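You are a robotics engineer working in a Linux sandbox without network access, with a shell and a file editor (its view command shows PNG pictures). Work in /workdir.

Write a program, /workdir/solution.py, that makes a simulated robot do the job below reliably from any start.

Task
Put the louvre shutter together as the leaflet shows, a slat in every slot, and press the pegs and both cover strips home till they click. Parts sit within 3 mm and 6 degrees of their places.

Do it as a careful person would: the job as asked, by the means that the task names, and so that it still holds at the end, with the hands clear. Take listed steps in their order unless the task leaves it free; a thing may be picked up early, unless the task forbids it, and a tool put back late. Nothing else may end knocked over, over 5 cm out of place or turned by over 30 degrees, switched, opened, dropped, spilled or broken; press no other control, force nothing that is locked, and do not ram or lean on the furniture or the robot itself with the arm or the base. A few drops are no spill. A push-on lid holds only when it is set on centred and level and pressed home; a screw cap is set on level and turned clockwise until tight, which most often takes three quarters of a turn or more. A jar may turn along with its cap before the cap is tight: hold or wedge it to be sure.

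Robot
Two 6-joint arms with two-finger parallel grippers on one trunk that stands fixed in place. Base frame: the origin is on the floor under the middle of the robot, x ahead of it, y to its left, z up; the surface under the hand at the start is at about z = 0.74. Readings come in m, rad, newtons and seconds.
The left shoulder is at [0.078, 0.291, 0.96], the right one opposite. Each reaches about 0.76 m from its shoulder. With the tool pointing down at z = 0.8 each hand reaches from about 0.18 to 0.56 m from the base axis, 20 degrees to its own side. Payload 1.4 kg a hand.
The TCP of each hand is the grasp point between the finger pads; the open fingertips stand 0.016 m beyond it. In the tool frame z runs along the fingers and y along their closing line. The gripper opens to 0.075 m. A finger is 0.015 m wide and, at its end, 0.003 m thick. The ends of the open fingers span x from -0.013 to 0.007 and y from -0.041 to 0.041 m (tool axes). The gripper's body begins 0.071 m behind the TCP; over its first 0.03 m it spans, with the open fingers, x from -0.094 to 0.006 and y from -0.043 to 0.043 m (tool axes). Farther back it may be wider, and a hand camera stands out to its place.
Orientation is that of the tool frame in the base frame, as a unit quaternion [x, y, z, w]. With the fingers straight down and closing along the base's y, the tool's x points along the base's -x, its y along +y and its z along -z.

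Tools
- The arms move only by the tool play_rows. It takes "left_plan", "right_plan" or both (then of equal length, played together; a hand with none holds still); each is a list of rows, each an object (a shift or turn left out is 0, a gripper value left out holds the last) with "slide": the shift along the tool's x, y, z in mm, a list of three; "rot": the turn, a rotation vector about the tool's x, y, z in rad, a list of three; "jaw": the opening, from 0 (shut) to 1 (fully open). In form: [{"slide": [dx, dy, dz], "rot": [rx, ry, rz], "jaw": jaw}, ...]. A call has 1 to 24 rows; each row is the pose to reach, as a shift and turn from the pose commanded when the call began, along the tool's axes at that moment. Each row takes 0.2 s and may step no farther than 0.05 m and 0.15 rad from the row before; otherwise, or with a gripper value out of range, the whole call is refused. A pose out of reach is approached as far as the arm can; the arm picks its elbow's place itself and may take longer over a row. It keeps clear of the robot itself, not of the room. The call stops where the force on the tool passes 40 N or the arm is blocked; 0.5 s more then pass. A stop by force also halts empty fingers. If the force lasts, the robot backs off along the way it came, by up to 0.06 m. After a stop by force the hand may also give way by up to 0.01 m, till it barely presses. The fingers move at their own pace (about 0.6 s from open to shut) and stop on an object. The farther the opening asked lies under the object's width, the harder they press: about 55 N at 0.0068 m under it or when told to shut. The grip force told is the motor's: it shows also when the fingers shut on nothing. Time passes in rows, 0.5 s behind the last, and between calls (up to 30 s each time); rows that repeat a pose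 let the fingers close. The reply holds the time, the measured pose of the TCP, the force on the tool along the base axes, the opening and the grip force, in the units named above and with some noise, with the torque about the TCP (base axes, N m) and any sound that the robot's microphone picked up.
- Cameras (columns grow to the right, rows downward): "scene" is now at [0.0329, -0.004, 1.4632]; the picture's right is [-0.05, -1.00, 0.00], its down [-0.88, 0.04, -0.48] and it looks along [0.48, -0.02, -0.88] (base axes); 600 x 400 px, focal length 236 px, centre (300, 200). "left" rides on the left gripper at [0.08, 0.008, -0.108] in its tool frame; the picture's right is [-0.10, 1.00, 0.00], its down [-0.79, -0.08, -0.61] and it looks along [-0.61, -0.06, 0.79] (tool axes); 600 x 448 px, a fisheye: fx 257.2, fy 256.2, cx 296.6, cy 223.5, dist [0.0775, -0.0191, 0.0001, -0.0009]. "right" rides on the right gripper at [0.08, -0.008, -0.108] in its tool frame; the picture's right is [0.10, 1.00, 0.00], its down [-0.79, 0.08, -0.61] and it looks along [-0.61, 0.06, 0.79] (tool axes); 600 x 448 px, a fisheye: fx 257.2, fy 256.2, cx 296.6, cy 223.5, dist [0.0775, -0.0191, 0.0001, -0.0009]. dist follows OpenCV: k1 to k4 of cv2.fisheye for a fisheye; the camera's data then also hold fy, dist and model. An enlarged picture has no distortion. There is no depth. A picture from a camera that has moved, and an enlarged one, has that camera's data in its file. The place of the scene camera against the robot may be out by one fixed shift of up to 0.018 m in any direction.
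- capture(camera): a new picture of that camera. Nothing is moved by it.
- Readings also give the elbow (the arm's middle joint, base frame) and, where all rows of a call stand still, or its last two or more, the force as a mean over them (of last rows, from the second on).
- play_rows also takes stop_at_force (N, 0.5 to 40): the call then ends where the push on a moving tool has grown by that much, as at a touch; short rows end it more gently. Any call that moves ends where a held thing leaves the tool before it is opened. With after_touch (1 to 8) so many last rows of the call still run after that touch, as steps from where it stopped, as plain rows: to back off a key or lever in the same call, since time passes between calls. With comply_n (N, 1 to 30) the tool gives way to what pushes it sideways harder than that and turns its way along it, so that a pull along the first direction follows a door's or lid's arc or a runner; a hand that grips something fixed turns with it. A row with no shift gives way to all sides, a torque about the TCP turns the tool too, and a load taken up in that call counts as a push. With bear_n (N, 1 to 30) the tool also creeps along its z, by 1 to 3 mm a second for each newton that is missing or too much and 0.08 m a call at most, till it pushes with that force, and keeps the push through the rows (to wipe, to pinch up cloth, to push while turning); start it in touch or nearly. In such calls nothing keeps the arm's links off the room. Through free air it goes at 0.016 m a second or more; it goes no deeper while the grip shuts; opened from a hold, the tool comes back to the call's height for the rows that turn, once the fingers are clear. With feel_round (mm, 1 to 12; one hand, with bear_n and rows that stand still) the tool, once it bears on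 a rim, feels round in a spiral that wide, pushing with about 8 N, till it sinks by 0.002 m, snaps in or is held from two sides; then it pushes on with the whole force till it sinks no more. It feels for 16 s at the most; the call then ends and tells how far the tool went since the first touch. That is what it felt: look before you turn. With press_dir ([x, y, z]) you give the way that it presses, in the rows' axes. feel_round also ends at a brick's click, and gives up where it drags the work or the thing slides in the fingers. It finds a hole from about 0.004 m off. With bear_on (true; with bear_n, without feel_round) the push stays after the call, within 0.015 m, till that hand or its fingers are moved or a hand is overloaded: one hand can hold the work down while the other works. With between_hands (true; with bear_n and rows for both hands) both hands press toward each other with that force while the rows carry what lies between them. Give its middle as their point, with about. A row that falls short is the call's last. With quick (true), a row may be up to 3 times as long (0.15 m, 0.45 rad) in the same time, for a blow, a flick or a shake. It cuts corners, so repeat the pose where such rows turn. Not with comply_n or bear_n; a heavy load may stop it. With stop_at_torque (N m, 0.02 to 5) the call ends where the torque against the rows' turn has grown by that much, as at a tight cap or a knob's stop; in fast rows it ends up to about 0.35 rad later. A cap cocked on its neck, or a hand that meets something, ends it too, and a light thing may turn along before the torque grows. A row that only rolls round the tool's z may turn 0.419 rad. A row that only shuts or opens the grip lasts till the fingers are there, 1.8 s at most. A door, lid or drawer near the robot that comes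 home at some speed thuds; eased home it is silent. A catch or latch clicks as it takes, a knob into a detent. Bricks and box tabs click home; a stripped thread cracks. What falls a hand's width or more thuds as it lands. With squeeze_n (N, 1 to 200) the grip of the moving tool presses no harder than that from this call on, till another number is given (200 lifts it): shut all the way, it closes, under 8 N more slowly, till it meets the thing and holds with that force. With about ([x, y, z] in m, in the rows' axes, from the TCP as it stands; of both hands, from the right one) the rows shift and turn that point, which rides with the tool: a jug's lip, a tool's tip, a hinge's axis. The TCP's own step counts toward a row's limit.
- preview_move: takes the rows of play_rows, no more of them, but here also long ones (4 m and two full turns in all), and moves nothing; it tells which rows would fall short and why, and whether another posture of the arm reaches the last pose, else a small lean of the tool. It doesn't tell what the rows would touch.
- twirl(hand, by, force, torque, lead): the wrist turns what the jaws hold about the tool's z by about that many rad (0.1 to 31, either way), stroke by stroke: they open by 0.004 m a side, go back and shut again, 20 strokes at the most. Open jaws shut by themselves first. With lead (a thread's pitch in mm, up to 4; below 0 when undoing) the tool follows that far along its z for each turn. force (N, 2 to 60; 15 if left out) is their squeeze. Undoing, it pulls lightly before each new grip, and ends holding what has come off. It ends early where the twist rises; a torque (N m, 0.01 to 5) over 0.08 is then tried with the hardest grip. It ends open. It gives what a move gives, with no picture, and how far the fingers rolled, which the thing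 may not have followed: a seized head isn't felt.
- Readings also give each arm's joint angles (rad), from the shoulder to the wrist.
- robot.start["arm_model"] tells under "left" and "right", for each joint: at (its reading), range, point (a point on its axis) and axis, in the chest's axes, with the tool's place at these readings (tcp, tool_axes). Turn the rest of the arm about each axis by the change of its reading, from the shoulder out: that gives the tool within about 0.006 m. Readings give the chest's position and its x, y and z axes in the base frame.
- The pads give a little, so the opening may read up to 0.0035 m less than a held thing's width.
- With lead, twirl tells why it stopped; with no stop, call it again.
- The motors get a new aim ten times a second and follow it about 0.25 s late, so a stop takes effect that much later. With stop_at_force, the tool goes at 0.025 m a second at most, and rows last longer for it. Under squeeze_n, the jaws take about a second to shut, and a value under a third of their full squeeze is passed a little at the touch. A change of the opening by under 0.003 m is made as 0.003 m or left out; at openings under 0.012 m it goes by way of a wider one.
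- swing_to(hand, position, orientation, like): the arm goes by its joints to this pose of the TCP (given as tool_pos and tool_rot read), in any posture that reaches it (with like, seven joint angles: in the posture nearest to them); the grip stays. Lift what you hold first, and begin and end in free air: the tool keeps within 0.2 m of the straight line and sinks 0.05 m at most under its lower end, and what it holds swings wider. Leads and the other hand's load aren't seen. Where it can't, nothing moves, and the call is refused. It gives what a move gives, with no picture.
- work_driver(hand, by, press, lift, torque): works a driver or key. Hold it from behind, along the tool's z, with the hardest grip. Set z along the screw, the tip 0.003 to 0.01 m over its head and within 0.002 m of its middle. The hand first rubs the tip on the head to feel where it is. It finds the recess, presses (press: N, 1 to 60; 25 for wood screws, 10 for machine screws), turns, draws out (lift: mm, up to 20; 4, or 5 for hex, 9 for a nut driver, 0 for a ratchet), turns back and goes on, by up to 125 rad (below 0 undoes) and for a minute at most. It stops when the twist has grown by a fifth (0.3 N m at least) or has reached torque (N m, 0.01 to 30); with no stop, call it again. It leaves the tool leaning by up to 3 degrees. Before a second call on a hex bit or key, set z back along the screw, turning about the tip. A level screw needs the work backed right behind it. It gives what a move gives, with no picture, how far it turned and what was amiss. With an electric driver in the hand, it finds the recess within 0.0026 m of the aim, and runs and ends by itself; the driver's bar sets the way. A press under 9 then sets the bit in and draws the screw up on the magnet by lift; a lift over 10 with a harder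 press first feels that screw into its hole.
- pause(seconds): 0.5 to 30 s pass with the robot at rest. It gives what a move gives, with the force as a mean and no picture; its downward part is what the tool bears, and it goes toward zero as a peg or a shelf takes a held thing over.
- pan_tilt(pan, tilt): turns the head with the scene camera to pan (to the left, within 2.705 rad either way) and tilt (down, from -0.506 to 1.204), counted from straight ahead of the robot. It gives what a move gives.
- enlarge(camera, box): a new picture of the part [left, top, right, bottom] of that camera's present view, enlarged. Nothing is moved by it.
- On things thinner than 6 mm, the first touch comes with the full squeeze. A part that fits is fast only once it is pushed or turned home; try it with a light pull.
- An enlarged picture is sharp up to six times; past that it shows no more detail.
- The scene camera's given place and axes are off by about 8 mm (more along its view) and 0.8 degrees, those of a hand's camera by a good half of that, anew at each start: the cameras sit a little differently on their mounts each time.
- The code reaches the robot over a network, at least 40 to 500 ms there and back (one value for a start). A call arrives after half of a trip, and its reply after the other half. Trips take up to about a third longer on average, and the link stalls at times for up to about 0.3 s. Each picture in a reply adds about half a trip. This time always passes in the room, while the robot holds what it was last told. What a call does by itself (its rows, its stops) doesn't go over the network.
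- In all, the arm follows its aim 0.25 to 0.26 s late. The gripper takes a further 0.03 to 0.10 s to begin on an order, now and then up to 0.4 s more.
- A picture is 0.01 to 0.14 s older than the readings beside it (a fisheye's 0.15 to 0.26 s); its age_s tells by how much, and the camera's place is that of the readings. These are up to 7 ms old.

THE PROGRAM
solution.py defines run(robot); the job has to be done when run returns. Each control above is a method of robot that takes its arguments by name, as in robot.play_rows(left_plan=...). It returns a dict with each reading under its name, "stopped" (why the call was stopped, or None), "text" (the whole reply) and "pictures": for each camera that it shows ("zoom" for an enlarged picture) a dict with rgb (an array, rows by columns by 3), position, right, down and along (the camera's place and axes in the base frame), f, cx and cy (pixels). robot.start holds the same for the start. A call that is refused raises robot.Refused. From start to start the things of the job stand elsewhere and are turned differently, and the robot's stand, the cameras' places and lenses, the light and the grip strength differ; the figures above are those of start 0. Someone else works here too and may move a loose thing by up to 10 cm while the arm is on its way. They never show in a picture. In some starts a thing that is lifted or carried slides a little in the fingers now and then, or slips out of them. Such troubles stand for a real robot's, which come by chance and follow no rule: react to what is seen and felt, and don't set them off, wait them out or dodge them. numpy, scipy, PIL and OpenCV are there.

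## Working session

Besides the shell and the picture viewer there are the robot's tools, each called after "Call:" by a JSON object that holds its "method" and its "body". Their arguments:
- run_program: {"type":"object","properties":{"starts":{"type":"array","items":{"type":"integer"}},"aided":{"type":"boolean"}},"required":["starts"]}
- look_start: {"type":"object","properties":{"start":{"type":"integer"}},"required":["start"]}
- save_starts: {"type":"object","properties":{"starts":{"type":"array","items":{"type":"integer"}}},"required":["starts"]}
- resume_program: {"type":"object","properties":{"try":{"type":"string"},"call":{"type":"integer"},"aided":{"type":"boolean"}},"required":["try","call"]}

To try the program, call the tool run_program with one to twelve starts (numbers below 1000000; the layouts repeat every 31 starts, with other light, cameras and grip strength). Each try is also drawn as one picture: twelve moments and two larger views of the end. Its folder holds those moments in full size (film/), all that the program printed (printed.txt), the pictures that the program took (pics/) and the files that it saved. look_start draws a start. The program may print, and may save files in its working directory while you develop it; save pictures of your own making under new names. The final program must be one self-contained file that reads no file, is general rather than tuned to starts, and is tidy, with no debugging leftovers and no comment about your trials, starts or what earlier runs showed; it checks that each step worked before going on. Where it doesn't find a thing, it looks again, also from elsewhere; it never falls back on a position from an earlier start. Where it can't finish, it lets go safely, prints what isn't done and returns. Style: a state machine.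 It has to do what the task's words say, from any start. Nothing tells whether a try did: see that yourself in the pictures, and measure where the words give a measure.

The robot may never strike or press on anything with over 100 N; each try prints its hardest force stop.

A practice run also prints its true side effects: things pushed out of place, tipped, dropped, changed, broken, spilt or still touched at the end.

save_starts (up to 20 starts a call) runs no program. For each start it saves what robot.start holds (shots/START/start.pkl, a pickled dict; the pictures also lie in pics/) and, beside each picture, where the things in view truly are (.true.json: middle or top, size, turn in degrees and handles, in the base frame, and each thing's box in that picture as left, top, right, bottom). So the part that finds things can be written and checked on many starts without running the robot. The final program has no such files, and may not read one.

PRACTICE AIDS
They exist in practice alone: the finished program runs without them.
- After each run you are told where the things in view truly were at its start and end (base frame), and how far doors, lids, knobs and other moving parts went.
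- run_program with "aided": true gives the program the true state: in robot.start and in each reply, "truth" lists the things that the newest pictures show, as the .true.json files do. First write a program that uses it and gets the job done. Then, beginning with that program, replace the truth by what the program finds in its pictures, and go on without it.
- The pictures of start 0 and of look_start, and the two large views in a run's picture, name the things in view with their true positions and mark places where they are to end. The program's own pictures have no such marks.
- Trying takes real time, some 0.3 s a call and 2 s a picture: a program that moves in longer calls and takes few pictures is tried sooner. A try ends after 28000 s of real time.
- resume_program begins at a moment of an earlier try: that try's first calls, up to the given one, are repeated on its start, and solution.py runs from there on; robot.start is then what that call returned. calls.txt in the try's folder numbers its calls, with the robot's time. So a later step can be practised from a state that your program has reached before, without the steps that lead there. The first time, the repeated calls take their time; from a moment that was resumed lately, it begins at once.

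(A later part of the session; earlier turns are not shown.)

```bash
cd /workdir; cat src/g_survey.py src/h_plan.py
```

```text
# ---------------------------------------------------------------- the survey with the scene camera

BAR_Z = TABLE + 16 * MM
ROUGH = on_plane(4 * MM, 0.03)


class Survey:
    """Confirms the parts that are known and searches the bench for the others."""

    def __init__(self, cell):
        self.cell, self.kit = cell, cell.kit
        overview = cell.scene_view()
        self.tiles = [cell.scene_view([(x, y, BAR_Z) for x in (0.2, 0.86) for y in span])
                      for span in ((-0.1, 0.52), (-0.64, -0.02))]
        self.views = self.tiles + [overview]
        self.confirm()
        self.find_stiles()
        self.find_rails()
        self.find_holder()
        self.find_row(self.kit.rack, (0, 1, 0))
        self.find_row(self.kit.trestle, LIGHT_ON_DARK)
        self.bench = Bench(self.views, [apply(T, block(part.shape.half)) for part, T in self.kit.layout().items()])

    def view_of(self, part):
        points = apply(part.world(), block(part.shape.half))
        return max(self.tiles, key=lambda view: view.shows(view.project(points)).mean())

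    def close_view(self, part):
        return self.cell.scene_view(apply(part.world(), block(part.shape.half + 15 * MM)))

    def see(self, part, least=0.5):
        """Looks for a part, or for a stand by the parts in it."""
        if part.shape.pieces:
            return self.cell.see(self.view_of(part), part, least)
        parts = self.kit.carried_by(part)
        if parts and np.mean([self.cell.fit(self.view_of(p), p).score for p in parts[::3] + parts[-1:]]) < least - 0.05:
            return False
        for p in parts:
            self.cell.see(self.view_of(p), p, least - 0.1)
        return True

    def confirm(self):
        for part in self.kit.carried_by(None):
            if part.found:
                part.doubt(on_plane(2 * MM, 0.01))
                part.found = self.see(part)

    def rectangles(self, z, colour, half, count, **more):
        """Poses of likely tops of things at height z that are not part of a bar that is known."""
        known = [(T, part.shape.half) for part, T in self.kit.layout().items() if part in self.kit.bars]
        found = find_bars(top_view(self.views, z), colour, 2 * half[0], 2 * half[1], count, **more)
        return [flat(x, y, z, yaw) for _, x, y, yaw in found
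                if all(box_distance(np.array([x, y, BAR_Z]), *box) > 0 for box in known)]

    def best_of(self, part, poses, least):
        """Puts a part at the pose that fits the picture best."""
        fits = []
        for T in poses:
            part.place(None, T, ROUGH)
            fits.append((self.cell.fit(self.view_of(part), part).score, T))
            if fits[-1][0] > 0.85:
                break
        score, T = max(fits, key=lambda fit: fit[0], default=(0, part.world()))
        part.place(None, T, ROUGH)
        part.found = score > least and self.see(part, least)
        return part.found

    def end_notch(self, view, T, side):
        """How much more the top is marked at the last slot's notch than at the other end."""
        patch = np.array([(x, -side * y, 16) for x in np.linspace(-3, 3, 5) for y in (12, 14, 16)]) * MM
        marks = []
        for x in (SLOT_X[-1], -SLOT_X[-1]):
            notch, face = (sample(view.rgb[..., 1], view.project(apply(T, patch + (x, side * y, 0)))[None])
                           for y in (0, 20 * MM))
            marks.append(np.abs(notch / np.median(face) - 1).mean())
        return marks[0] - marks[1]

    def find_stiles(self):
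        """The two stiles are mirror images; they differ in the end at which the last slot comes out."""
        missing = [stile for stile in self.kit.stiles if not stile.found]
        for T in self.rectangles(BAR_Z + 16 * MM, LIGHT_ON_DARK, missing[0].shape.half, 5) if missing else ():
            probe, side = missing[0], 1 if missing[0] is self.kit.stiles[0] else -1
            fits = []
            for flip in (np.eye(4), HALF_TURN):
                probe.place(None, T @ shift(z=-16 * MM) @ flip, ROUGH)
                fits.append((self.cell.fit(self.view_of(probe), probe).score, probe.world()))
            if self.best_of(probe, [max(fits, key=lambda fit: fit[0])[1]], 0.55):
                view = self.close_view(probe)
                self.cell.see(view, probe)
                if self.end_notch(view, probe.world(), side) < 0:
                    probe.found = False
                    if len(missing) == 1 or not self.best_of(missing[1], [probe.world() @ HALF_TURN], 0.55):
                        continue
                missing = [stile for stile in missing if not stile.found]
            if not missing:
                break

    def find_rails(self):
        missing = [rail for rail in self.kit.rails if not rail.found]
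        poses = self.rectangles(BAR_Z + 16 * MM, LIGHT_ON_DARK, (0.06, 0.018), 14) if missing else []
        for rail in missing:
            if self.best_of(rail, [T @ shift(z=-16 * MM) for T in poses], 0.6):
                poses = [T for T in poses if norm((T - rail.world())[:2, 3]) > 30 * MM]

    def find_holder(self):
        """The holder is told from other blocks by the pegs that stand in it."""
        holder, pegs = self.kit.holder, self.kit.carried_by(self.kit.holder)
        if holder.found:
            return
        poses = self.rectangles(TABLE + 22 * MM, holder.shape.colour, holder.shape.half, 12)
        for T, flip in itertools.product(poses, (np.eye(4), HALF_TURN)[:1 + (0 < len(pegs) < 4)]):
            holder.place(None, T @ shift(z=-11 * MM) @ flip, ROUGH)
            holder.found = True
            if self.cell.fit(self.view_of(holder), holder).score > 0.45:
                view = self.close_view(holder)
                if self.cell.see(view, holder) and self.standing(view, pegs):
                    return
            holder.found = False

    def standing(self, view, pegs):
        return not pegs or np.mean([self.cell.fit(view, peg).score for peg in pegs]) > 0.4

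    def find_row(self, stand, colour):
        """Finds a rack by the parts that lie side by side in it."""
        parts = self.kit.carried_by(stand)
        if stand.found or not parts:
            return
        offsets, half = np.array([part.T[1, 3] for part in parts]), parts[0].shape.half
        top = parts[0].T[2, 3] + half[2]
        for side in (1, -1):
            for T in self.rectangles(TABLE + stand.shape.half[2] + top, colour, half, 3, row=side * offsets):
                stand.place(None, T @ shift(z=-top) @ turn(z=np.pi * (side < 0)), on_plane(2.5 * MM, 0.015))
                stand.found = True
                stand.found = self.see(stand)
                if stand.found:
                    return


# ---------------------------------------------------------------- planning

TRUNK = [(shift(0.03, 0, 0.818), np.array([0.14, 0.38, 0.048]))] + [
    (shift(0.06, 0.3 * side, 0.9), np.array([0.065, 0.065, 0.05])) for side in (-1, 1)]
LOW_THINGS = TABLE + 50 * MM
FRAME_BOX = shift(y=-STILE_Y - 15 * MM), np.array([160, 118, 16]) * MM
SHUT, ALL_ROUND = 0.0, np.arange(16) * np.pi / 8


def lattice(xs, ys, yaws):
    return np.array([flat(x, y, BAR_Z, yaw) for x, y, yaw in itertools.product(xs, ys, yaws)])


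def spread(poses, points):
    """Points (P, 3) placed by many poses (N, 4, 4)."""
    return points @ poses[:, :3, :3].transpose(0, 2, 1) + poses[:, None, :3, 3]


def raised(q, rise, fold=0.0):
    """Joint angles with the upper arm swung back, the elbow folded, and the tool's lean kept."""
    higher = q + rise * np.array([0, -1, fold, 1 - fold, 0, 0])
    return np.clip(higher, np.minimum(q, JOINT_MIN + 0.08), np.maximum(q, JOINT_MAX - 0.08))


class Move:
    """A hand takes a part with one of its grasps and brings it to a pose, which may be that of a seat."""

    def __init__(self, cost, hand, part, grasp, turns, target, seat):
        self.cost, self.hand, self.part, self.target, self.seat = cost, hand, part, target, seat
        grasps = part.grasps
        self.taken, self.held, self.opening, self.roll = (a[grasp] for a in (grasps.taken, grasps.held,
                                                                             grasps.opening, grasps.roll))
        self.first_turn, self.last_turn = grasps.turns[list(turns)]


class Planner:
    """Rates poses by the room that the joints and the hand have there, and chooses moves by that.

    A layout maps parts to their poses.
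    """

    def __init__(self, cell, bench):
        self.cell, self.kit, self.bench = cell, cell.kit, bench
        self.buffers = lattice(np.arange(bench.front + 0.02, 0.62, 0.025), np.arange(-0.5, 0.2, 0.025),
                               np.arange(24) * np.pi / 12)

    def gaps(self, points, layout, avoid=None):
        """How far points are from everything on and round the bench, and from some spheres."""
        at, z = cells(points), points[..., 2]
        gap = np.minimum(np.hypot(self.bench.to_low[at], np.maximum(z - LOW_THINGS, 0)), self.bench.to_tall[at])
        gap = np.minimum(gap, z - TABLE)
        for T, half in TRUNK + [(T, part.shape.half) for part, T in layout.items()]:
            gap = np.minimum(gap, box_distance(points, T, half))
        if avoid is not None:
            gap = np.minimum(gap, (norm(points[..., None, :] - avoid[0]) - avoid[1]).min(-1))
        return gap

    def clearance(self, hand, T, q, opening, layout, touched=(), avoid=None):
        """The least gap round an arm at N poses; its fingers may be at the touched parts."""
        centres, radii = hand.spheres(T, q, opening)
        gap = self.gaps(centres, {part: U for part, U in layout.items() if part not in touched}, avoid) - radii
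        body = radii > 2 * MM
        for part in set(touched) & set(layout):
            gap[:, body] = np.minimum(gap[:, body], box_distance(centres[:, body], layout[part], part.shape.half)
                                      - radii[body] + 4 * MM)
        return gap.min(-1)

    def route(self, hand, goal):
        """The lowest way through joint angles to a goal that keeps clear of everything."""
        start, layout, part = hand.arm.q, self.kit.layout(hand.held), hand.held
        avoid, best = self.cell.other(hand).bulk(), []
        for rise, fold in ((0, 0), (0.15, 0), (0.3, 0.3), (0.5, 0.6), (0.7, 1.2)):
            stops = [raised(start, rise, fold), raised(goal, rise, fold), goal][0 if rise else 2:]
            q = np.vstack([np.linspace(a, b, 12) for a, b in zip([start] + stops, stops)])
            T = np.array([hand.arm.pose_at(angles) for angles in q])
            gap = self.clearance(hand, T, q, hand.width, layout, avoid=avoid)
            if part:
                gap = np.minimum(gap, self.gaps(spread(T @ part.T, part.shape.hull()), layout, avoid).min(-1))
            ends = np.minimum(norm(T[:, :3, 3] - T[0, :3, 3]) / 5 + min(gap[0], 0),
                              norm(T[:, :3, 3] - T[-1, :3, 3]) / 5 + min(gap[-1], 0))
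            best.append(((gap - np.minimum(ends, 22 * MM)).min(), stops))
            if best[-1][0] >= 0:
                break
        print('route', np.round([b[0] for b in best], 3)) if best[-1][0] < 0 else None  #dbg
        return max(best, key=lambda route: route[0])[1]

    def rate(self, hand, T, away, least, layout=None, opening=SHUT, **more):
        """The cost of tool poses (..., 4, 4), each with a second pose that the tool also has to reach."""
        q = hand.arm.rough_joints(T)
        room = np.minimum(leeway(q), leeway(hand.arm.rough_joints(away)) + 0.03)
        cost = np.where(room > least, 0.15 / np.maximum(room, least), np.inf)
        fine = np.isfinite(cost)
        if layout is not None and fine.any():
            gap = self.clearance(hand, T[fine], q[fine], np.broadcast_to(opening, fine.shape)[fine], layout, **more)
            cost[fine] += np.where(gap > 0, 3 * MM / (np.abs(gap) + 2 * MM), np.inf)
        return cost

    def taking(self, hand, part, T, layout=None):
        """Costs (..., turns, grasps) of taking a part at poses (..., 4, 4)."""
        grasps = part.grasps
        tools = T[..., None, None, :, :] @ grasps.turns[:, None] @ grasps.taken
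        return grasps.cost + self.rate(hand, tools, shift(z=30 * MM) @ tools, 0.1, layout, grasps.opening,
                                       touched=[part])

    def placing(self, hand, part, T, seat=None, layout=None, held=None):
        """Costs (..., turns, grasps) of bringing a part to poses (..., 4, 4) on the bench or in a seat."""
        grasps, free = part.grasps, seat is None or not seat.depth
        held = grasps.held if held is None else held
        tools = T[..., None, None, :, :] @ grasps.turns[:, None] @ held
        away = shift(z=30 * MM) @ T if free else T @ seat.outside(seat.depth + 10 * MM)
        away = away[..., None, None, :, :] @ grasps.turns[:, None] @ held
        touched = [] if part in self.kit.bars else [p for p in layout or () if p.seat]
        cost = self.rate(hand, tools, away, 0.11 if free else 0.13, layout, 2 * part.shape.half[1] + 12 * MM,
                         touched=touched)
        if seat in self.kit.frame_seats[1:3]:
            ready = seat.local @ seat.outside(seat.depth) @ grasps.turns[:, None] @ held
            cost += 1.5 * (1 - hand.would_see(ready, seat.mouths))
        return cost

    def transfer(self, part, layout, target, seat=None):
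        """The best move of a part to a pose, if there is one."""
        rest, moves = {p: T for p, T in layout.items() if p is not part}, []
        if part in self.kit.bars and self.crowding(part, target, seat, rest):
            return None
        for hand in self.cell.hands:
            first = self.taking(hand, part, layout[part], layout)
            if np.isfinite(first).any():
                last = self.placing(hand, part, target, seat, rest)
                cost = first.min(0) + last.min(0)
                k = cost.argmin()
                moves.append(Move(cost[k], hand, part, k, (first[:, k].argmin(), last[:, k].argmin()), target, seat))
        for move in moves if seat in self.kit.frame_seats[1:] else ():
            if np.isfinite(move.cost):
                bulks = [move.hand.bulk(target @ seat.outside(out) @ move.last_turn @ move.held)
                         for out in (0, seat.depth)]
                move.cost += min(self.bracing(self.cell.other(move.hand), seat, rest, bulks)[0], 4) - 1
        return cheapest(moves)

    def fingering(self, hand, T, spots, costs, layout, avoid=None, watched=None, yaws=ALL_ROUND):
        """The cost and the pose of shut fingers on the best of some spots (N, 4, 4) of a part at pose T."""
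        leans = np.array([0, -0.25, -0.5, 0.2])
        local = spots[:, None, None] @ [[turn(z=yaw) @ tip_grasp(0, 0, pitch) for pitch in leans] for yaw in yaws]
        cost = self.rate(hand, T @ local, shift(z=30 * MM) @ T @ local, 0.13, layout,
                         touched=[part for part in layout if part.seat], avoid=avoid)
        cost += costs[:, None, None] + 3 * leans ** 2
        if watched is not None:
            cost += 0.6 * (1 - hand.would_see(local, watched))
        return cost.min(), local.reshape(-1, 4, 4)[cost.argmin()]

    def bracing(self, hand, seat, layout, bulks):
        """Where a hand can hold the first stile down while the other, with those bulks, fills a seat."""
        xs = np.array([-115, -85, -55, -25, 0, 25, 55, 85, 115]) * MM
        toward = np.sign(seat.local[0, 3])
        xs = xs[xs * toward > -60 * MM]
        avoid = np.vstack([bulk[0] for bulk in bulks]), np.concatenate([bulk[1] for bulk in bulks])
        return self.fingering(hand, layout[seat.host], np.array([shift(x, 5 * MM, 16 * MM) for x in xs]),
                              (6 if toward else 12) * np.abs(xs - 0.05 * toward), layout, avoid, seat.mouths)

    def crowding(self, part, target, seat, layout):
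        """The loose bars that lie where a bar is to go, or in its way there."""
        poses = [target, target @ seat.outside(seat.depth + 8 * MM)] if seat else [target]
        points = spread(np.array(poses), part.shape.rim())
        return [p for p in self.kit.bars if p in layout and not p.seat
                and box_distance(points, layout[p], p.shape.half).min() < 8 * MM]

    def floor_room(self, points, layout):
        """How far flat things, given as points (N, P, 3), are from all else and from the bench's edge."""
        gap = self.bench.room[cells(points)].min(-1)
        for part, T in layout.items():
            near = gap > 0
            gap[near] = np.minimum(gap[near], box_distance(points[near], T, part.shape.half).min(-1))
        return gap

    def set_aside(self, part, layout, site):
        """The best move of a bar to a free spot from which it can later be brought to its seat."""
        seat = next(seat for seat in self.kit.frame_seats if part in self.kit.suiting(seat) and not seat.part)
        rest = {p: T for p, T in layout.items() if p is not part}
        points = spread(self.buffers, part.shape.rim())
        room = np.minimum(self.floor_room(points, rest),
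                          box_distance(points, site @ FRAME_BOX[0], FRAME_BOX[1]).min(-1))
        spots, room = self.buffers[room > 14 * MM], room[room > 14 * MM]
        if seat is self.kit.frame_seats[-1] and all(rail.seat for rail in self.kit.rails):
            on_rails = [site @ shift(0, y * MM, 32 * MM) for y in (-55, -80, -105)]
            spots, room = np.concatenate([spots, on_rails]), np.r_[room, [14 * MM] * 3]
        there = onward = np.inf
        for hand in self.cell.hands:
            first = self.taking(hand, part, layout[part], layout).min(0)
            last = self.placing(hand, part, site @ seat.local, seat).min(0)
            there = np.minimum(there, self.spot_costs(hand, part, spots, part.grasps.held, first))
            onward = np.minimum(onward, self.spot_costs(hand, part, spots, part.grasps.taken, last + part.grasps.cost))
        cost, moves = there + np.minimum(onward, 12) + 0.015 / room, []
        for k in np.argsort(cost)[:8]:
            move = self.transfer(part, layout, spots[k]) if np.isfinite(cost[k]) else None
            if move:
                move.cost += min(onward[k], 12) + 0.015 / room[k]
                moves.append(move)
        return cheapest(moves)

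    def spot_costs(self, hand, part, spots, tools, costs):
        """For many spots, the cost of the best of the few cheapest grasps, by reach alone."""
        few = np.argsort(costs + np.abs(part.grasps.roll))[:60]
        poses = spots[:, None, None] @ part.grasps.turns[:, None] @ tools[few]
        return (self.rate(hand, poses, shift(z=30 * MM) @ poses, 0.13) + costs[few]).min((1, 2))

    def delivery(self, layout, site, seat):
        target = site @ self.kit.planned(seat)
        return cheapest([self.transfer(part, layout, target, seat) for part in self.kit.suiting(seat)
                         if part in layout and not part.seat])

    def next_move(self, layout, site, seat):
        """The move that fills a seat, or else one that clears the way for it or brings its bar nearer."""
        move = self.delivery(layout, site, seat)
        if seat not in self.kit.frame_seats or (move and move.cost < 6):
            return move
        loose = [part for part in self.kit.bars if part in layout and not part.seat]
        wanted = [part for part in loose if part in self.kit.suiting(seat)]
        crowd = self.crowding(self.kit.suiting(seat)[0], site @ seat.local, seat, layout)
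        inside = [part for part in loose if part not in wanted and box_distance(
            apply(layout[part], part.shape.rim()), site @ FRAME_BOX[0], FRAME_BOX[1]).min() < 10 * MM]
        groups = [wanted] if move else [[p for p in crowd if [p] != wanted], wanted, inside, loose]
        for group, progress in zip(groups, (not move, False, True, False)):
            options = []
            for option in filter(None, (self.set_aside(part, layout, site) for part in group)):
                after = self.delivery({**layout, option.part: option.target}, site, seat)
                if (after and (not move or option.cost + 1 < move.cost)) or progress:
                    options.append(option)
            if options:
                return cheapest(options)
        return move

    def rehearse(self, layout, site):
        """The cost of building the shutter at a site."""
        layout, cost, seats = dict(layout), 0.0, list(self.kit.seats)
        for _ in range(len(seats) + 6):
            move = seats and self.next_move(layout, site, seats[0])
            if not move:
                break
            layout[move.part], cost = move.target, cost + move.cost + 0.5
            if move.seat:
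                move.seat.part, move.part.seat = move.part, seats.pop(0)
        for seat in self.kit.seats:
            if seat.part:
                seat.part.seat = seat.part = None
        return cost + (100 + 5 * len(seats) if seats else 0)

    def site_costs(self, sites, layout):
        """By reach alone, the cost of the outermost seats of each kind at many sites."""
        total = np.zeros(len(sites))
        for number in (16, 8, 18, 17, 4, 5, 6, 7, 0, 1, 2, 3):
            seat, fine = self.kit.seats[number], np.isfinite(total)
            part, cost = self.kit.suiting(seat)[0], np.full(fine.sum(), np.inf)
            for hand in self.cell.hands:
                first = part.grasps.cost
                if part not in self.kit.bars:
                    first = np.min([self.taking(hand, p, layout[p]).min(0) for p in self.kit.suiting(seat)], 0)
                few = np.isfinite(first) & ((part.grasps.roll == 0) | (part not in self.kit.bars))
                if few.any():
                    last = self.placing(hand, part, sites[fine] @ self.kit.planned(seat), seat,
                                        held=part.grasps.held[few])
                    cost = np.minimum(cost, (last + first[few]).min((1, 2)))
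            total[fine] += cost
        return total

    def choose_site(self):
        """The pose of the first stile at which the whole shutter is easiest to build."""
        layout = self.kit.layout()
        sites = lattice(np.arange(self.bench.front + 0.09, 0.6, 0.015), np.arange(-0.3, 0.2, 0.015),
                        np.arange(36) * np.pi / 18) @ shift(y=STILE_Y)
        area = np.array([(x, y, 0) for x in np.linspace(-155, 155, 12) for y in np.linspace(-200, 18, 9)]) * MM
        room = self.floor_room(spread(sites, area), {p: T for p, T in layout.items() if p not in self.kit.bars})
        sites, room = sites[room > 10 * MM], room[room > 10 * MM]
        cost, tried = self.site_costs(sites, layout) + 0.03 / room, []
        while np.isfinite(cost).any() and (len(tried) < 5 or (len(tried) < 12 and min(tried)[0] > 100)):
            k = cost.argmin()
            tried.append((cost[k] + self.rehearse(layout, sites[k]), k))
            print('site', np.round((sites[k] @ shift(y=-STILE_Y))[:2, 3], 3), round(np.degrees(yaw_of(sites[k]))), round(room[k], 3), round(cost[k], 1), round(tried[-1][0], 1))  #dbg
            cost[norm((sites - sites[k]).reshape(-1, 16) * np.tile((0.1, 0.1, 0, 1), 4)) < 0.045] = np.inf
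        if not tried:
            raise Setback('there is no room for the shutter')
        return sites[min(tried)[1]]


def cheapest(moves):
    return min((move for move in moves if move and np.isfinite(move.cost)), key=lambda move: move.cost, default=None)
```

```bash
cd /workdir; cat src/i_work.py
```

```text
# ---------------------------------------------------------------- the hands' skills

HOVER = 0.07
PRESS = (16, 22, 28, 34)
SHOVED = on_plane(3 * MM, 0.02)


class Worker:
    """Takes, carries and presses parts, looking with the hand's camera before each fine move."""

    def __init__(self, cell, planner):
        self.cell, self.kit, self.planner = cell, cell.kit, planner

    def travel(self, hand, goal, jaw=None):
        hand.go(self.planner.route(hand, goal), jaw=jaw, hold=2)

    def hover(self, hand, T, jaw=None):
        self.travel(hand, raised(hand.arm.joints_for(T), HOVER), jaw)

    def park(self, hand):
        if np.abs(hand.arm.q - hand.rest).max() > 0.1:
            self.travel(hand, hand.rest)

    def withdraw(self, hand):
        """Takes a hand out of close quarters by the way it came."""
        way_out, hand.way_out = hand.way_out, None
        if way_out:
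            hand.relax()
            hand.line(*way_out, learn=0, hold=2)

    def look(self, hand, parts, around=None):
        """Tells for each part whether the hand's camera sees it where it is believed to be."""
        view = self.cell.hand_view(hand, around)
        SEEN.clear()  #dbg
        seen = {part: self.cell.see(view, part) for part in parts}
        print(NCALL[0], hand.name[0], 'look', *SEEN)  #dbg
        return seen

    def calibrate(self, hand):
        """Finds the errors of an arm and its camera from a first look at the bars."""
        self.cell.find_fingers(hand)
        bars = [bar for bar in self.kit.bars if bar.known()]
        for y in (0.1, 0.2, 0.0):
            self.travel(hand, hand.arm.joints_for(tool_down(0, (0.42, y * hand.side, 0.88))))
            view = self.cell.hand_view(hand)
            fits = sorted((self.cell.fit(view, bar) for bar in bars), key=lambda fit: -fit.score * fit.count ** 0.5)
            SEEN.clear()  #dbg
            seen = [self.cell.see(view, fit.body, 0.6) for fit in fits if fit.count > 30]
            print(NCALL[0], 'calibrate', *SEEN)  #dbg
            hand.calibrated = seen.count(True) > 1
            if hand.calibrated:
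                return
        raise Setback(f'the {hand.name} camera does not find the bars')

    def neighbours(self, part):
        """The part and those next to it, to steady the belief before the part itself is looked at."""
        mates = [p for p in self.kit.carried_by(part.parent) if part.parent and p is not part]
        mates.sort(key=lambda p: norm((p.world() - part.world())[:3, 3]))
        return [part.parent] * (part.parent is self.kit.holder) + [part] + mates[:2]

    def landmarks(self, seat):
        """What shows where a seat is."""
        if seat.host not in self.kit.bars:
            return [seat.host] * bool(seat.host.shape.pieces) + self.kit.carried_by(seat.host)[:3]
        return sorted((part for part in self.kit.bars if part.seat), key=lambda part: part is not seat.host)

    @staticmethod
    def surroundings(part, margin):
        """Points round a peg, for an enlarged picture; larger parts need none."""
        if part.name == 'peg':
            return apply(part.world(), block(part.shape.half + margin * np.array([1, 1, 0.3])))
        return None

    def fetch(self, move):
        hand, part, small = move.hand, move.part, move.part not in self.kit.bars

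        def goal(out):
            return part.world() @ move.first_turn @ move.taken @ shift(z=-out)

        clear = (17 if small else 31) * MM
        self.hover(hand, goal(clear), move.opening)
        if not self.look(hand, self.neighbours(part))[part]:
            raise Setback(f'the {part.name} is not where it was')
        for _ in range(3):
            hand.line(goal(clear + 7 * MM), goal(clear), hold=2)
            if not self.look(hand, [part], self.surroundings(part, 22 * MM))[part]:
                raise Setback(f'the {part.name} is not between the fingers')
            hand.way_out = [goal(clear)]
            hand.line(goal(clear - 2 * MM), goal(0), pace=6 * MM, learn=0)
            miss = twist(goal(0), hand.tool())
            say(hand, 'at grasp', mm(miss))  #dbg
            if norm(miss[:3]) < 5 * MM:
                break
            part.doubt(on_plane(2 * MM, 0.01))
        else:
            raise Setback(f'the fingers do not get round the {part.name}')
        gently = small and abs(move.roll) > 0.15
        hand.grip(SHUT, 2 if gently else 200)
        part.origin = Seat(part.name, part.parent, part.T @ move.first_turn, -EZ, 12)
        sigma = np.array([1.2, 0.3, 0.8 + 10 * abs(move.roll), 8, 15, 5]) * MM
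        part.put(hand.arm, inv(move.held @ from_twist(miss * (1, 0, 1, 0, 1, 0))), sigma)
        hand.held, hand.way_out = part, None
        if not part.seat:
            hand.line(shift(z=26 * MM) @ hand.tool(), pace=7 * MM)
        if gently:
            hand.grip(SHUT)
        self.check_grip(hand)
        if part.name == 'strip':
            self.look(hand, [part])

    def holds(self, hand):
        return -3.5 * MM < hand.width - 2 * hand.held.shape.half[1] < 2 * MM

    def check_grip(self, hand):
        if not self.holds(hand):
            raise Setback(f'the {hand.held.name} is not in the fingers')

    def release(self, hand, parent, T, sigma):
        """Lets the held part go, believing it at a pose, and draws the fingers back."""
        part = hand.held
        hand.relax()
        part.place(parent, T, sigma)
        hand.held = hand.way_out = None
        hand.grip(2 * part.shape.half[1] + (7 if part.name == 'slat' else 12) * MM)
        hand.line(hand.tool() @ shift(z=-(36 if part in self.kit.bars else 20) * MM), learn=0, hold=2)

    def lay(self, hand, target):
        """Lays the held bar down."""
        part = hand.held

        def goal(up):
            return shift(z=up) @ target @ inv(part.T)

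        self.hover(hand, goal(20 * MM))
        self.check_grip(hand)
        part.doubt(Fitting.SLIP)
        self.look(hand, [part])
        hand.line(goal(15 * MM), goal(6 * MM))
        hand.line(goal(0), pace=4 * MM, force=-(1.5 + part.weight) * EZ, learn=0)
        say(hand, 'laid', mm(twist(goal(0), hand.tool())))  #dbg
        T = part.world()
        self.release(hand, None, flat(*T[:2, 3], target[2, 3], yaw_of(T)), SHOVED)
        if not self.look(hand, [part])[part]:
            raise Setback(f'the {part.name} is not where it was laid')

    def touch(self, hand, part, local, landmarks):
        """Sets the shut fingers on a part."""
        def goal(out):
            return part.world() @ local @ shift(z=-out)

        self.hover(hand, goal(12 * MM), SHUT)
        if self.look(hand, landmarks)[landmarks[0]] is False:
            raise Setback(f'the {landmarks[0].name} is not where it was')
        hand.line(goal(14 * MM), goal(6 * MM))
        hand.way_out = [goal(22 * MM)]
        hand.line(goal(4 * MM), goal(-3 * MM), pace=4 * MM, learn=0)

    def brace(self, hand, seat, bulks):
        """Holds the first stile down with a hand's fingertips, if the other arm leaves room for it."""
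        cost, local = self.planner.bracing(hand, seat, self.kit.layout(self.cell.other(hand).held), bulks)
        print('brace', round(cost, 1), mm(local[:3, 3]))  #dbg
        if np.isfinite(cost):
            self.touch(hand, seat.host, local, self.landmarks(seat))
            hand.push(hand.tool(), -22 * EZ)
            say(hand, 'braced', mm(twist(seat.host.world() @ local, hand.tool())))  #dbg
            seat.host.doubt(on_plane(1.5 * MM, 0.008))
        return bool(np.isfinite(cost))

    def tamp(self, seat, x, forces):
        """Presses on a part with the fingertips, ever harder till it snaps; tells how far it then stands out."""
        part, layout, snaps = seat.part, self.kit.layout(), self.cell.snaps
        spot = shift(x, 0, part.shape.half[2])
        yaws = (0, np.pi) if part.name == 'slat' else ALL_ROUND
        options = [(*self.planner.fingering(hand, part.world(), spot[None], np.zeros(1), layout, yaws=yaws), hand)
                   for hand in self.cell.hands]
        cost, local, hand = min(options, key=lambda option: option[0])
        if np.isinf(cost):
            raise Setback(f'no hand gets at the {part.name}')
        self.park(self.cell.other(hand))
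        self.touch(hand, part, local, self.landmarks(seat) + [part])
        home = self.kit.seat_pose(seat) @ seat.turn @ local

        def proud():
            return (apply(home, FINGERTIP * EZ) - apply(hand.tool(), FINGERTIP * EZ)) @ seat.direction()

        for force in forces:
            if self.cell.snaps == snaps:
                hand.push(shift(*(3 * MM - proud()) * seat.direction()) @ home, force * seat.direction())
                say(hand, 'tamped', force, mm(proud()), mm(twist(home, hand.tool())))  #dbg
        seat.snaps += self.cell.snaps - snaps
        left = proud()
        self.withdraw(hand)
        part.doubt(np.array([0, 0, 4 * MM, 0, 0.02 * (part.name != 'peg'), 0]))
        self.look(hand, self.landmarks(seat) + [part])
        print('   to go', mm(self.kit.to_go(seat, part)))  #dbg
        return left


Knack = collections.namedtuple('Knack', 'bite light firm short rock')
KNACKS = {'rail': Knack(6 * MM, 4, 6, 0.0, (0, 0.025, 0.012)),
          'stile': Knack(6 * MM, 5, 7, 0.0, (0.025, 0, 0.004)),
          'peg': Knack(6 * MM, 4, 5, 4 * MM, (0, 0, 0.15)),
          'slat': Knack(12 * MM, 0, 3.5, 0.0, (0, 0, 0)),
          'strip': Knack(4 * MM, 4, 5, 3 * MM, (0.02, 0, 0.008))}


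class Fitting:
    """Brings the part that a hand holds into a seat.

    Its knack tells how deep it is once it has surely entered, the pushes (N) for entering and for
    going on, how far short of home the fingers may leave it, and how to rock it when it sticks.
    """
    SLIP = np.array([2.5, 0, 1.0, 0, 25, 0]) * MM
    RAIL_PLAY = np.array([0.4, 0.5, 0, 0, 0, 7]) * MM
    PROBES = np.array([0, 0, 1.8, -1.8, 3, -3]) * MM

    def __init__(self, worker, hand, seat, last_turn):
        self.worker, self.kit, self.cell, self.hand, self.seat = worker, worker.kit, worker.cell, hand, seat
        self.part, self.knack, seat.turn, self.eyes = hand.held, KNACKS[seat.name], last_turn, [hand]
        self.base = seat.host.parent or seat.host
        self.level, self.in_shutter = self.part in self.kit.bars, self.base in self.kit.bars
        self.bias, self.entered = np.zeros(3), seat.part is self.part
        self.bearing = (1 + self.part.weight) * self.level

    def run(self):
        """Tells how far the part still had to go when it was let go."""
        if self.entered:
            self.brace()
            self.send_home()
            return self.let_go()
        self.arrive()
        self.brace()
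        for probe in self.PROBES:
            self.line_up(probe)
            if self.enter() and self.send_home():
                return self.let_go()
            self.back_off()
        raise Setback(f'the {self.part.name} does not enter its seat')

    def goal(self, out, rock=0):
        """The tool's pose with the part that far out; a slight lean is let be, as mending it stirs up friction."""
        part, seat = self.part, self.seat
        T = shift(*self.bias) @ self.kit.seat_pose(seat, self.entered) @ seat.outside(out) @ seat.turn
        most = np.array([0.012, 0.01, min(0.25 * MM / part.shape.half[0], 0.012)]) * (0.4 if self.entered else 1)
        lean, foot = np.clip(twist(T, part.world())[3:], -most, most), shift(z=-part.shape.half[2])
        return T @ foot @ turn(*lean + rock * np.array(self.knack.rock)) @ inv(foot) @ inv(part.T)

    def to_go(self):
        return self.kit.to_go(self.seat, self.part)

    def shoved(self, share=1.0):
        """Allows for what a push may have moved."""
        self.base.doubt(share * SHOVED)
        for rail in self.kit.rails if self.level else ():
            if rail.parent is self.base:
                rail.doubt(share * self.RAIL_PLAY)

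    def look(self):
        for eye in self.eyes:
            self.worker.look(eye, [self.part] + self.worker.landmarks(self.seat),
                             self.worker.surroundings(self.part, 35 * MM))

    def arrive(self):
        """Looks from over the seat; a slat is held aside for that, so that its end shows before the bench."""
        hand, seat, worker = self.hand, self.seat, self.worker
        T = shift(z=25 * MM * self.level) @ self.goal(seat.depth + 8 * MM)
        if self.part.name == 'slat' and self.in_shutter:
            toward_camera = self.part.T[:3, 0] * np.sign(self.part.T[0, 0])
            aside = [T @ shift(*x * MM * toward_camera) for x in (45, -22)]
            T = next((U for U in aside if leeway(hand.arm.rough_joints(U)) > 0.1), T)
        worker.hover(hand, T)
        worker.check_grip(hand)
        self.part.doubt(self.SLIP)
        if worker.look(hand, [self.part] + worker.landmarks(seat)).get(seat.host) is False:
            raise Setback(f'the {seat.host.name} is not where it was')

    def brace(self):
        hand, other = self.hand, self.cell.other(self.hand)
        if self.level:
            bulks = [hand.bulk(T) for T in (None, self.goal(self.seat.depth), self.goal(0))]
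            self.eyes += [other] * self.worker.brace(other, self.seat, bulks)
            if not self.entered:
                hand.line(shift(z=8 * MM) @ self.goal(self.seat.depth + 11 * MM))

    def line_up(self, probe):
        """Brings the part before the mouth; a slat comes in low, where the stile's top leads it to its slot."""
        hand, way, ready = self.hand, self.seat.direction(), self.seat.depth + 4 * MM
        low = unit(np.cross(np.cross(EZ, way), way)) * (self.part.name == 'slat')
        self.bias = probe * unit(np.cross(hand.tool()[:3, 1], way)) * (not self.level) + 2.5 * MM * low
        for _ in range(3):
            hand.line(self.goal(ready + 7 * MM), self.goal(ready), pace=7 * MM, learn=0.5 * (not self.level), hold=2)
            self.look()
            say(hand, 'ready', mm(twist(self.goal(ready), hand.tool())))  #dbg
            miss = (hand.tool() - self.goal(ready))[:3, 3] * (1, 1, not self.level)
            if norm(np.cross(miss, way)) < 1.3 * MM:
                break
        hand.way_out = [self.goal(ready), shift(z=25 * MM) @ self.goal(ready)]

    def slide(self, until, most, stuck=False):
        """Slides the part on; where it sticks, rocks it and pushes harder, up to a limit.

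        Bars slide on the bench, which brings them to the height of their mates.
        """
        hand, way = self.hand, self.seat.direction()
        stiffness, force, stride = 1 / (hand.give(way) ** 2 @ STIFFNESS), 0.3 * self.bearing, 15 * MM
        for _ in range(14):
            before = self.to_go()
            if before < until + MM:
                return True
            aim, rocked = max(before - stride, until - MM), stuck or not any(self.knack.rock)
            rocks = (1, -1, 1, -1, 0) if stuck and any(self.knack.rock) else (0,)
            hand.line(self.goal(before - MM), *(self.goal(aim, rock) for rock in rocks),
                      force=force * way - self.bearing * EZ, pace=4 * MM, learn=0)
            after = self.to_go()
            say(hand, 'slide', round(force, 1), len(rocks), mm(after), mm(twist(self.goal(after), hand.tool())))  #dbg
            stuck = before - after < max(0.4 * (before - aim), 0.7 * MM)
            if stuck and rocked and force >= most:
                break
            force = np.clip(force + max(0.6 * stiffness * (after - aim), 1.2 * stuck), 0, most)
            stride = MM if stuck else np.clip(2 * (before - after), 3 * MM, 15 * MM if force < most or not most else 4 * MM)
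        return self.to_go() < until + MM

    def enter(self):
        inside = self.seat.depth - self.knack.bite if self.in_shutter else 6 * MM
        if not self.slide(max(inside - 2 * MM, 3 * MM), self.knack.light) or self.level:
            self.shoved()
            self.look()
        self.entered = self.to_go() < inside
        return self.entered

    def back_off(self):
        self.worker.check_grip(self.hand)
        self.entered = False
        self.hand.line(self.goal(self.seat.depth + 8 * MM), pace=6 * MM, learn=0)
        self.shoved(0.5)
        if self.part.name == 'slat':
            self.arrive()
        else:
            self.part.doubt(self.SLIP / 2)

    def send_home(self):
        """Pushes the part as far as the fingers can take it; beside a rail they cannot follow a slat."""
        hand, seat, way, snaps = self.hand, self.seat, self.seat.direction(), self.cell.snaps
        short = 21 * MM if seat is self.kit.slat_seats[-1] else self.knack.short * self.in_shutter
        self.bias = self.bias / 3
        self.slide(short, self.knack.firm)
        if self.level:
            self.square_up()
        for force in PRESS[:3] if seat.name == 'peg' and self.in_shutter else ():
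            if self.cell.snaps == snaps:
                hand.push(self.goal(max(self.to_go() - 3 * MM, 0)), force * way)
                say(hand, 'pressed', force, mm(self.to_go()), mm(twist(self.goal(0), hand.tool())))  #dbg
        seat.snaps = self.cell.snaps - snaps
        return seat.name != 'slat' or self.to_go() < short + 10 * MM

    def square_up(self):
        """The first stile gives way a little under the push, so the joint is looked at and mended."""
        for _ in range(4):
            self.hand.line(self.goal(self.to_go()), force=-self.bearing * EZ, pace=4 * MM, learn=0, hold=2)
            self.shoved()
            self.look()
            say(self.hand, 'square', mm(self.to_go()), mm(self.kit.skew(self.seat, self.part)))  #dbg
            if self.to_go() < MM and self.kit.skew(self.seat, self.part) < 0.005:
                return
            self.slide(-0.5 * MM, self.knack.firm, stuck=True)

    def let_go(self):
        hand, seat, part, worker = self.hand, self.seat, self.part, self.worker
        left = max(self.to_go(), 0)
        if len(self.eyes) > 1:
            hand.relax()
            worker.withdraw(self.eyes[1])
        if self.in_shutter:
            seat.part, part.seat = part, seat
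        sigma = np.abs(seat.outside(3 * MM + left / 2)[:3, 3]) + 0.6 * MM
        worker.release(hand, seat.host, self.kit.seat_pose(seat) @ seat.outside(left) @ seat.turn,
                       np.r_[sigma, 0.005, 0.005, 0.012])
        self.shoved(0.6)
        for eye in self.eyes:
            worker.look(eye, worker.landmarks(seat) + [part] * (not self.level))
        print('   seated', part.name, mm(left), mm(twist(seat.host.world() @ seat.local @ seat.turn, part.world())))  #dbg
        return left
```

```bash
cd /workdir; cat src/j_job.py dev/hooks.py; ls dev runs | head -150
```

```text
# ---------------------------------------------------------------- the job

class Job:
    """The state machine: each state is a method that does its work and returns the next state."""
    MOST_SETBACKS = 6

    def __init__(self, robot):
        self.cell = Cell(robot)
        self.kit = self.cell.kit
        self.planner = self.worker = self.site = self.seat = self.move = None
        self.setbacks = collections.Counter()

    def run(self, state):
        while state:
            try:
                state = state()
            except (Setback, self.cell.robot.Refused) as trouble:
                print(f'Setback: {trouble}')
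                self.setbacks[self.seat] += 1
                state = self.recover if self.setbacks[self.seat] <= self.MOST_SETBACKS else None

    def clear_view(self):
        """Takes the arms out of the scene camera's view, the left one straight back, as a wall stands beside it."""
        left, right = self.cell.hands
        start, rest = forward(left.side, left.aim), forward(left.side, left.rest)
        left.play([inverse(left.side, between(start, rest, share)) for share in np.linspace(0.1, 1, 10)])
        right.play([right.rest])
        self.cell.call('pan_tilt', pan=-0.08, tilt=1.0)
        self.cell.call('pause', seconds=0.5)
        return self.survey

    def survey(self):
        self.planner = Planner(self.cell, Survey(self.cell).bench)
        self.worker = Worker(self.cell, self.planner)
        missing = [part.name for part in self.kit.parts if part.grasps and not part.known()]
        if missing:
            raise Setback('not found: ' + ', '.join(missing))
        return self.prepare

    def prepare(self):
        if self.site is None:
            self.site = self.planner.choose_site()
        for hand in self.cell.hands:
            if not hand.calibrated:
                self.worker.calibrate(hand)
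                self.worker.park(hand)
        return self.choose

    def choose(self):
        self.seat = next((seat for seat in self.kit.seats if not seat.done), None)
        if self.seat is None:
            return None
        if self.seat.part:
            return self.press_home
        if self.kit.seats[0].part:
            self.site = self.kit.stiles[0].world()
        self.move = self.planner.next_move(self.kit.layout(), self.site, self.seat)
        if self.move is None:
            raise Setback(f'no hand can bring a {self.seat.name} to its place')
        return self.fetch

    def fetch(self):
        self.worker.park(self.cell.other(self.move.hand))
        self.worker.fetch(self.move)
        return self.insert if self.move.seat and self.move.seat.depth else self.lay

    def lay(self):
        move = self.move
        self.worker.lay(move.hand, move.target @ move.last_turn)
        if move.seat:
            move.seat.part, move.part.seat, move.seat.done = move.part, move.seat, True
        return self.choose

    def insert(self):
        self.left = Fitting(self.worker, self.move.hand, self.seat, self.move.last_turn).run()
        return self.press_home

    def press_home(self):
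        seat = self.seat
        if seat.name == 'strip':
            for x in (PIN_X, -PIN_X, 0):
                self.worker.tamp(seat, x, PRESS)
        elif seat.name == 'peg':
            for _ in range(3):
                if not seat.snaps:
                    self.worker.tamp(seat, 0, PRESS)
        elif seat.name == 'slat' and self.left > 2.5 * MM:
            self.worker.tamp(seat, 0, (2, 3, 4, 4))
        seat.done = True
        return self.choose

    def recover(self):
        """Frees the hands, puts back what they hold, and looks at everything anew."""
        for hand in sorted(self.cell.hands, key=lambda hand: not hand.held) if self.worker else ():
            self.worker.withdraw(hand)
        for hand in sorted(self.cell.hands, key=lambda hand: bool(hand.held)) if self.worker else ():
            if hand.held and self.worker.holds(hand):
                origin = hand.held.origin
                if origin.host is None:
                    self.worker.lay(hand, origin.local)
                else:
                    Fitting(self.worker, hand, origin, np.eye(4)).run()
            elif hand.held:
                on_drop(self, hand)  #dbg
            if hand.held:
                hand.held.put(hand.held.origin.host, hand.held.origin.local, on_plane(2 * MM, 0.02))
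                hand.held = None
            self.worker.park(hand)
        return self.survey


def run(robot):
    job = Job(robot)
    job.run(job.clear_view)


# ======== dev hooks
import pickle, time
np.set_printoptions(precision=4, suppress=True, linewidth=170)
WALL=[0,0]; SEEN=[]; LOG=[]; CALLS=[]; NCALL=[0]
def _clean(r): return {k:v for k,v in r.items() if k not in('pictures','arm_model')}
_call=Cell.call
def call(self,control,**a):
    t0=time.time(); r=_call(self,control,**a); NCALL[0]+=1; WALL[0]+=time.time()-t0
    CALLS.append(dict(n=NCALL[0],wall=time.time()-t0,control=control,a=a,r=_clean(r),q={H.name:H.arm.q.copy() for H in self.hands}))
    if r.get('heard'): print(f"[{NCALL[0]}] SOUND",r.get('heard'))
    if r['stopped']: print(f"[{NCALL[0]}] STOP {r['stopped'][:150]}")
    if 'out of reach' in r['text']: print(f"[{NCALL[0]}] SHORT",[l[50:] for l in r['text'].splitlines() if 'out of reach' in l])
    return r
Cell.call=call
_picture=Cell.picture
def picture(self,camera,box=None):
    t0=time.time(); p=_picture(self,camera,box); NCALL[0]+=1; WALL[1]+=time.time()-t0
    pickle.dump(dict(n=NCALL[0],tag=str(NCALL[0]),cam=camera,box=box,pic=p,r=CALLS[-1]['r'] if CALLS else None),_LOG); _LOG.flush(); return p
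Cell.picture=picture
def dump():
    print('wall calls/pics',np.round(WALL),'cpu',round(time.process_time()))
    pickle.dump(CALLS,open('calls.pkl','wb'))
import sys,types,builtins,traceback
_OUT=open('out.txt','w',buffering=1); _LOG=open('logs.pkl','wb')
def print(*a,**k): builtins.print(*a,**k,file=_OUT)
def _alias():
    m=types.ModuleType('<run_path>'); m.__dict__.update(globals()); sys.modules['<run_path>']=m
def say(h,*tag):
    print(NCALL[0],h.name[0],*tag,'F',np.round(h.force,1),'w',round(h.width*1e3,1))
def mm(v): return np.round(np.asarray(v)*1e3,1)
def save_state(j):
    _alias(); c=j.cell; r=c.robot; c.robot=None; o=c.overview; c.overview=None
    pickle.dump((j,NCALL[0]),open(f'state_{NCALL[0]}.pkl','wb')); c.robot=r; c.overview=o
_choose=Job.choose
def choose(self):
    for s in self.kit.seats:
        if self.setbacks[s]>=SKIP and not s.done and s not in self.kit.frame_seats: s.done=True; print('SKIPPED',s.name)
    if sum(s.done for s in self.kit.seats)>=UNTIL or time.time()-T0>BUDGET: return None
    save_state(self); nxt=_choose(self); m=self.move
    if nxt==self.fetch: print(f'=== {NCALL[0]} t={CALLS[-1]["r"]["time"] if CALLS else 0} wall={time.time()-T0:.0f} seat',self.kit.seats.index(self.seat),m.hand.name,m.part.name,bool(m.seat),round(m.cost,1),'roll',m.roll,'held',mm(m.held[:3,3]),'pitch',np.round(-m.held[0,2],2))
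    return nxt
Job.choose=choose
T0=time.time()
def run(robot):
    try:
        if RESUME:
            _alias(); j,NCALL[0]=pickle.load(open(RESUME,'rb')); j.cell.robot=robot; j.cell.scene_view(); j.run(j.choose)
        else:
            j=Job(robot); j.run(j.clear_view)
        print('END',[int(s.done) for s in j.kit.seats])
    except Exception: print(traceback.format_exc())
    dump()

def on_drop(j,hand):
    part,c,w=hand.held,j.cell,j.worker; P=part.world()
    print('DROP',part.name,mm(P[:3,3]))
    hand.held=None; part.put(None,P,on_plane(.002,.02)); part.found=False; w.park(hand); w.park(c.other(hand))
    at=np.r_[P[:2,3],BAR_Z]; views=[c.scene_view(at+block((.15,.15,.02)))]
    truth=[getattr(c.robot,'capture')(camera='scene').get('truth')]; NCALL[0]+=1
    try:
        w.travel(hand,hand.arm.joints_for(tool_down(0,at+(0,0,.11))),OPENING); views.append(c.hand_view(hand)); w.park(hand)
    except Setback as e: print(e)
    _alias(); r=c.robot; c.robot=None; pickle.dump((j,part,views,truth),open(f'drop_{NCALL[0]}.pkl','wb')); c.robot=r
    if part.origin.host is not None:
        part.put(part.origin.host,part.origin.local,on_plane(.002,.02)); part.found=c.see(views[0],part,.7)
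        print('back in place',part.found)
        if not part.found:
            part.put(None,shift(2,2,0),on_plane(.002,.02)); part.grasps=None; part.name='lost'; j.seat.done=True; print('SKIPPED',j.seat.name)
dev:
base0.py
bl1.py
bl2.py
bl3.py
c1.py
c2.py
e1.py
e2.py
e3.py
e4.py
e5.py
e6.py
e7.py
f1.py
fr1.py
fr2.py
fr3.py
fr4.py
g1.py
g2.py
ho1.py
hooks.py
j0.py
k0.py
lay2.py
lib.py
m1.py
m2.py
m3.py
mock.py
p0.py
pv1.py
q1.py
replay.py
s1.py
s2.py
seat.sh
show.py
sl1.py
sl2.py
st1.py
sum.py
t1.py
t10.py
t11.py
t12.py
t13.py
t2.py
t20.py
t21.py
t22.py
t3.py
t30.py
t4.py
t5.py
t6.py
t7.py
t8.py
t9.py
t_ik.py
vis0.py
wr1.py
x1.py

runs:
002_start1
003_start0
004_start0
005_start0
006_start0
007_start0
008_start0
009_start0
010_start0
011_start0
011_start1
011_start2
011_start3
011_start4
011_start5
011_start6
011_start7
011_start8
011_start9
012_start10
012_start11
012_start12
012_start13
012_start14
012_start15
012_start16
012_start17
012_start18
012_start19
013_start10
013_start3
014_start10
015_start10
016_start16
017_start16
018_start12
018_start14
019_start12
020_start12
021_start12
022_start12
023_start12
024_start0
024_start1
024_start2
024_start3
024_start4
024_start5
024_start6
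024_start7
024_start8
024_start9
025_start6
026_start19
026_start6
026_start8
027_start6
027_start8
028_start19
028_start6
028_start8
029_start0
029_start19
029_start3
029_start6
029_start7
029_start8
030_start3
030_start8
031_start3
032_start0
032_start1
032_start19
032_start2
032_start4
032_start5
032_start6
032_start7
033_start10
033_start5
033_start7
033_start9
```

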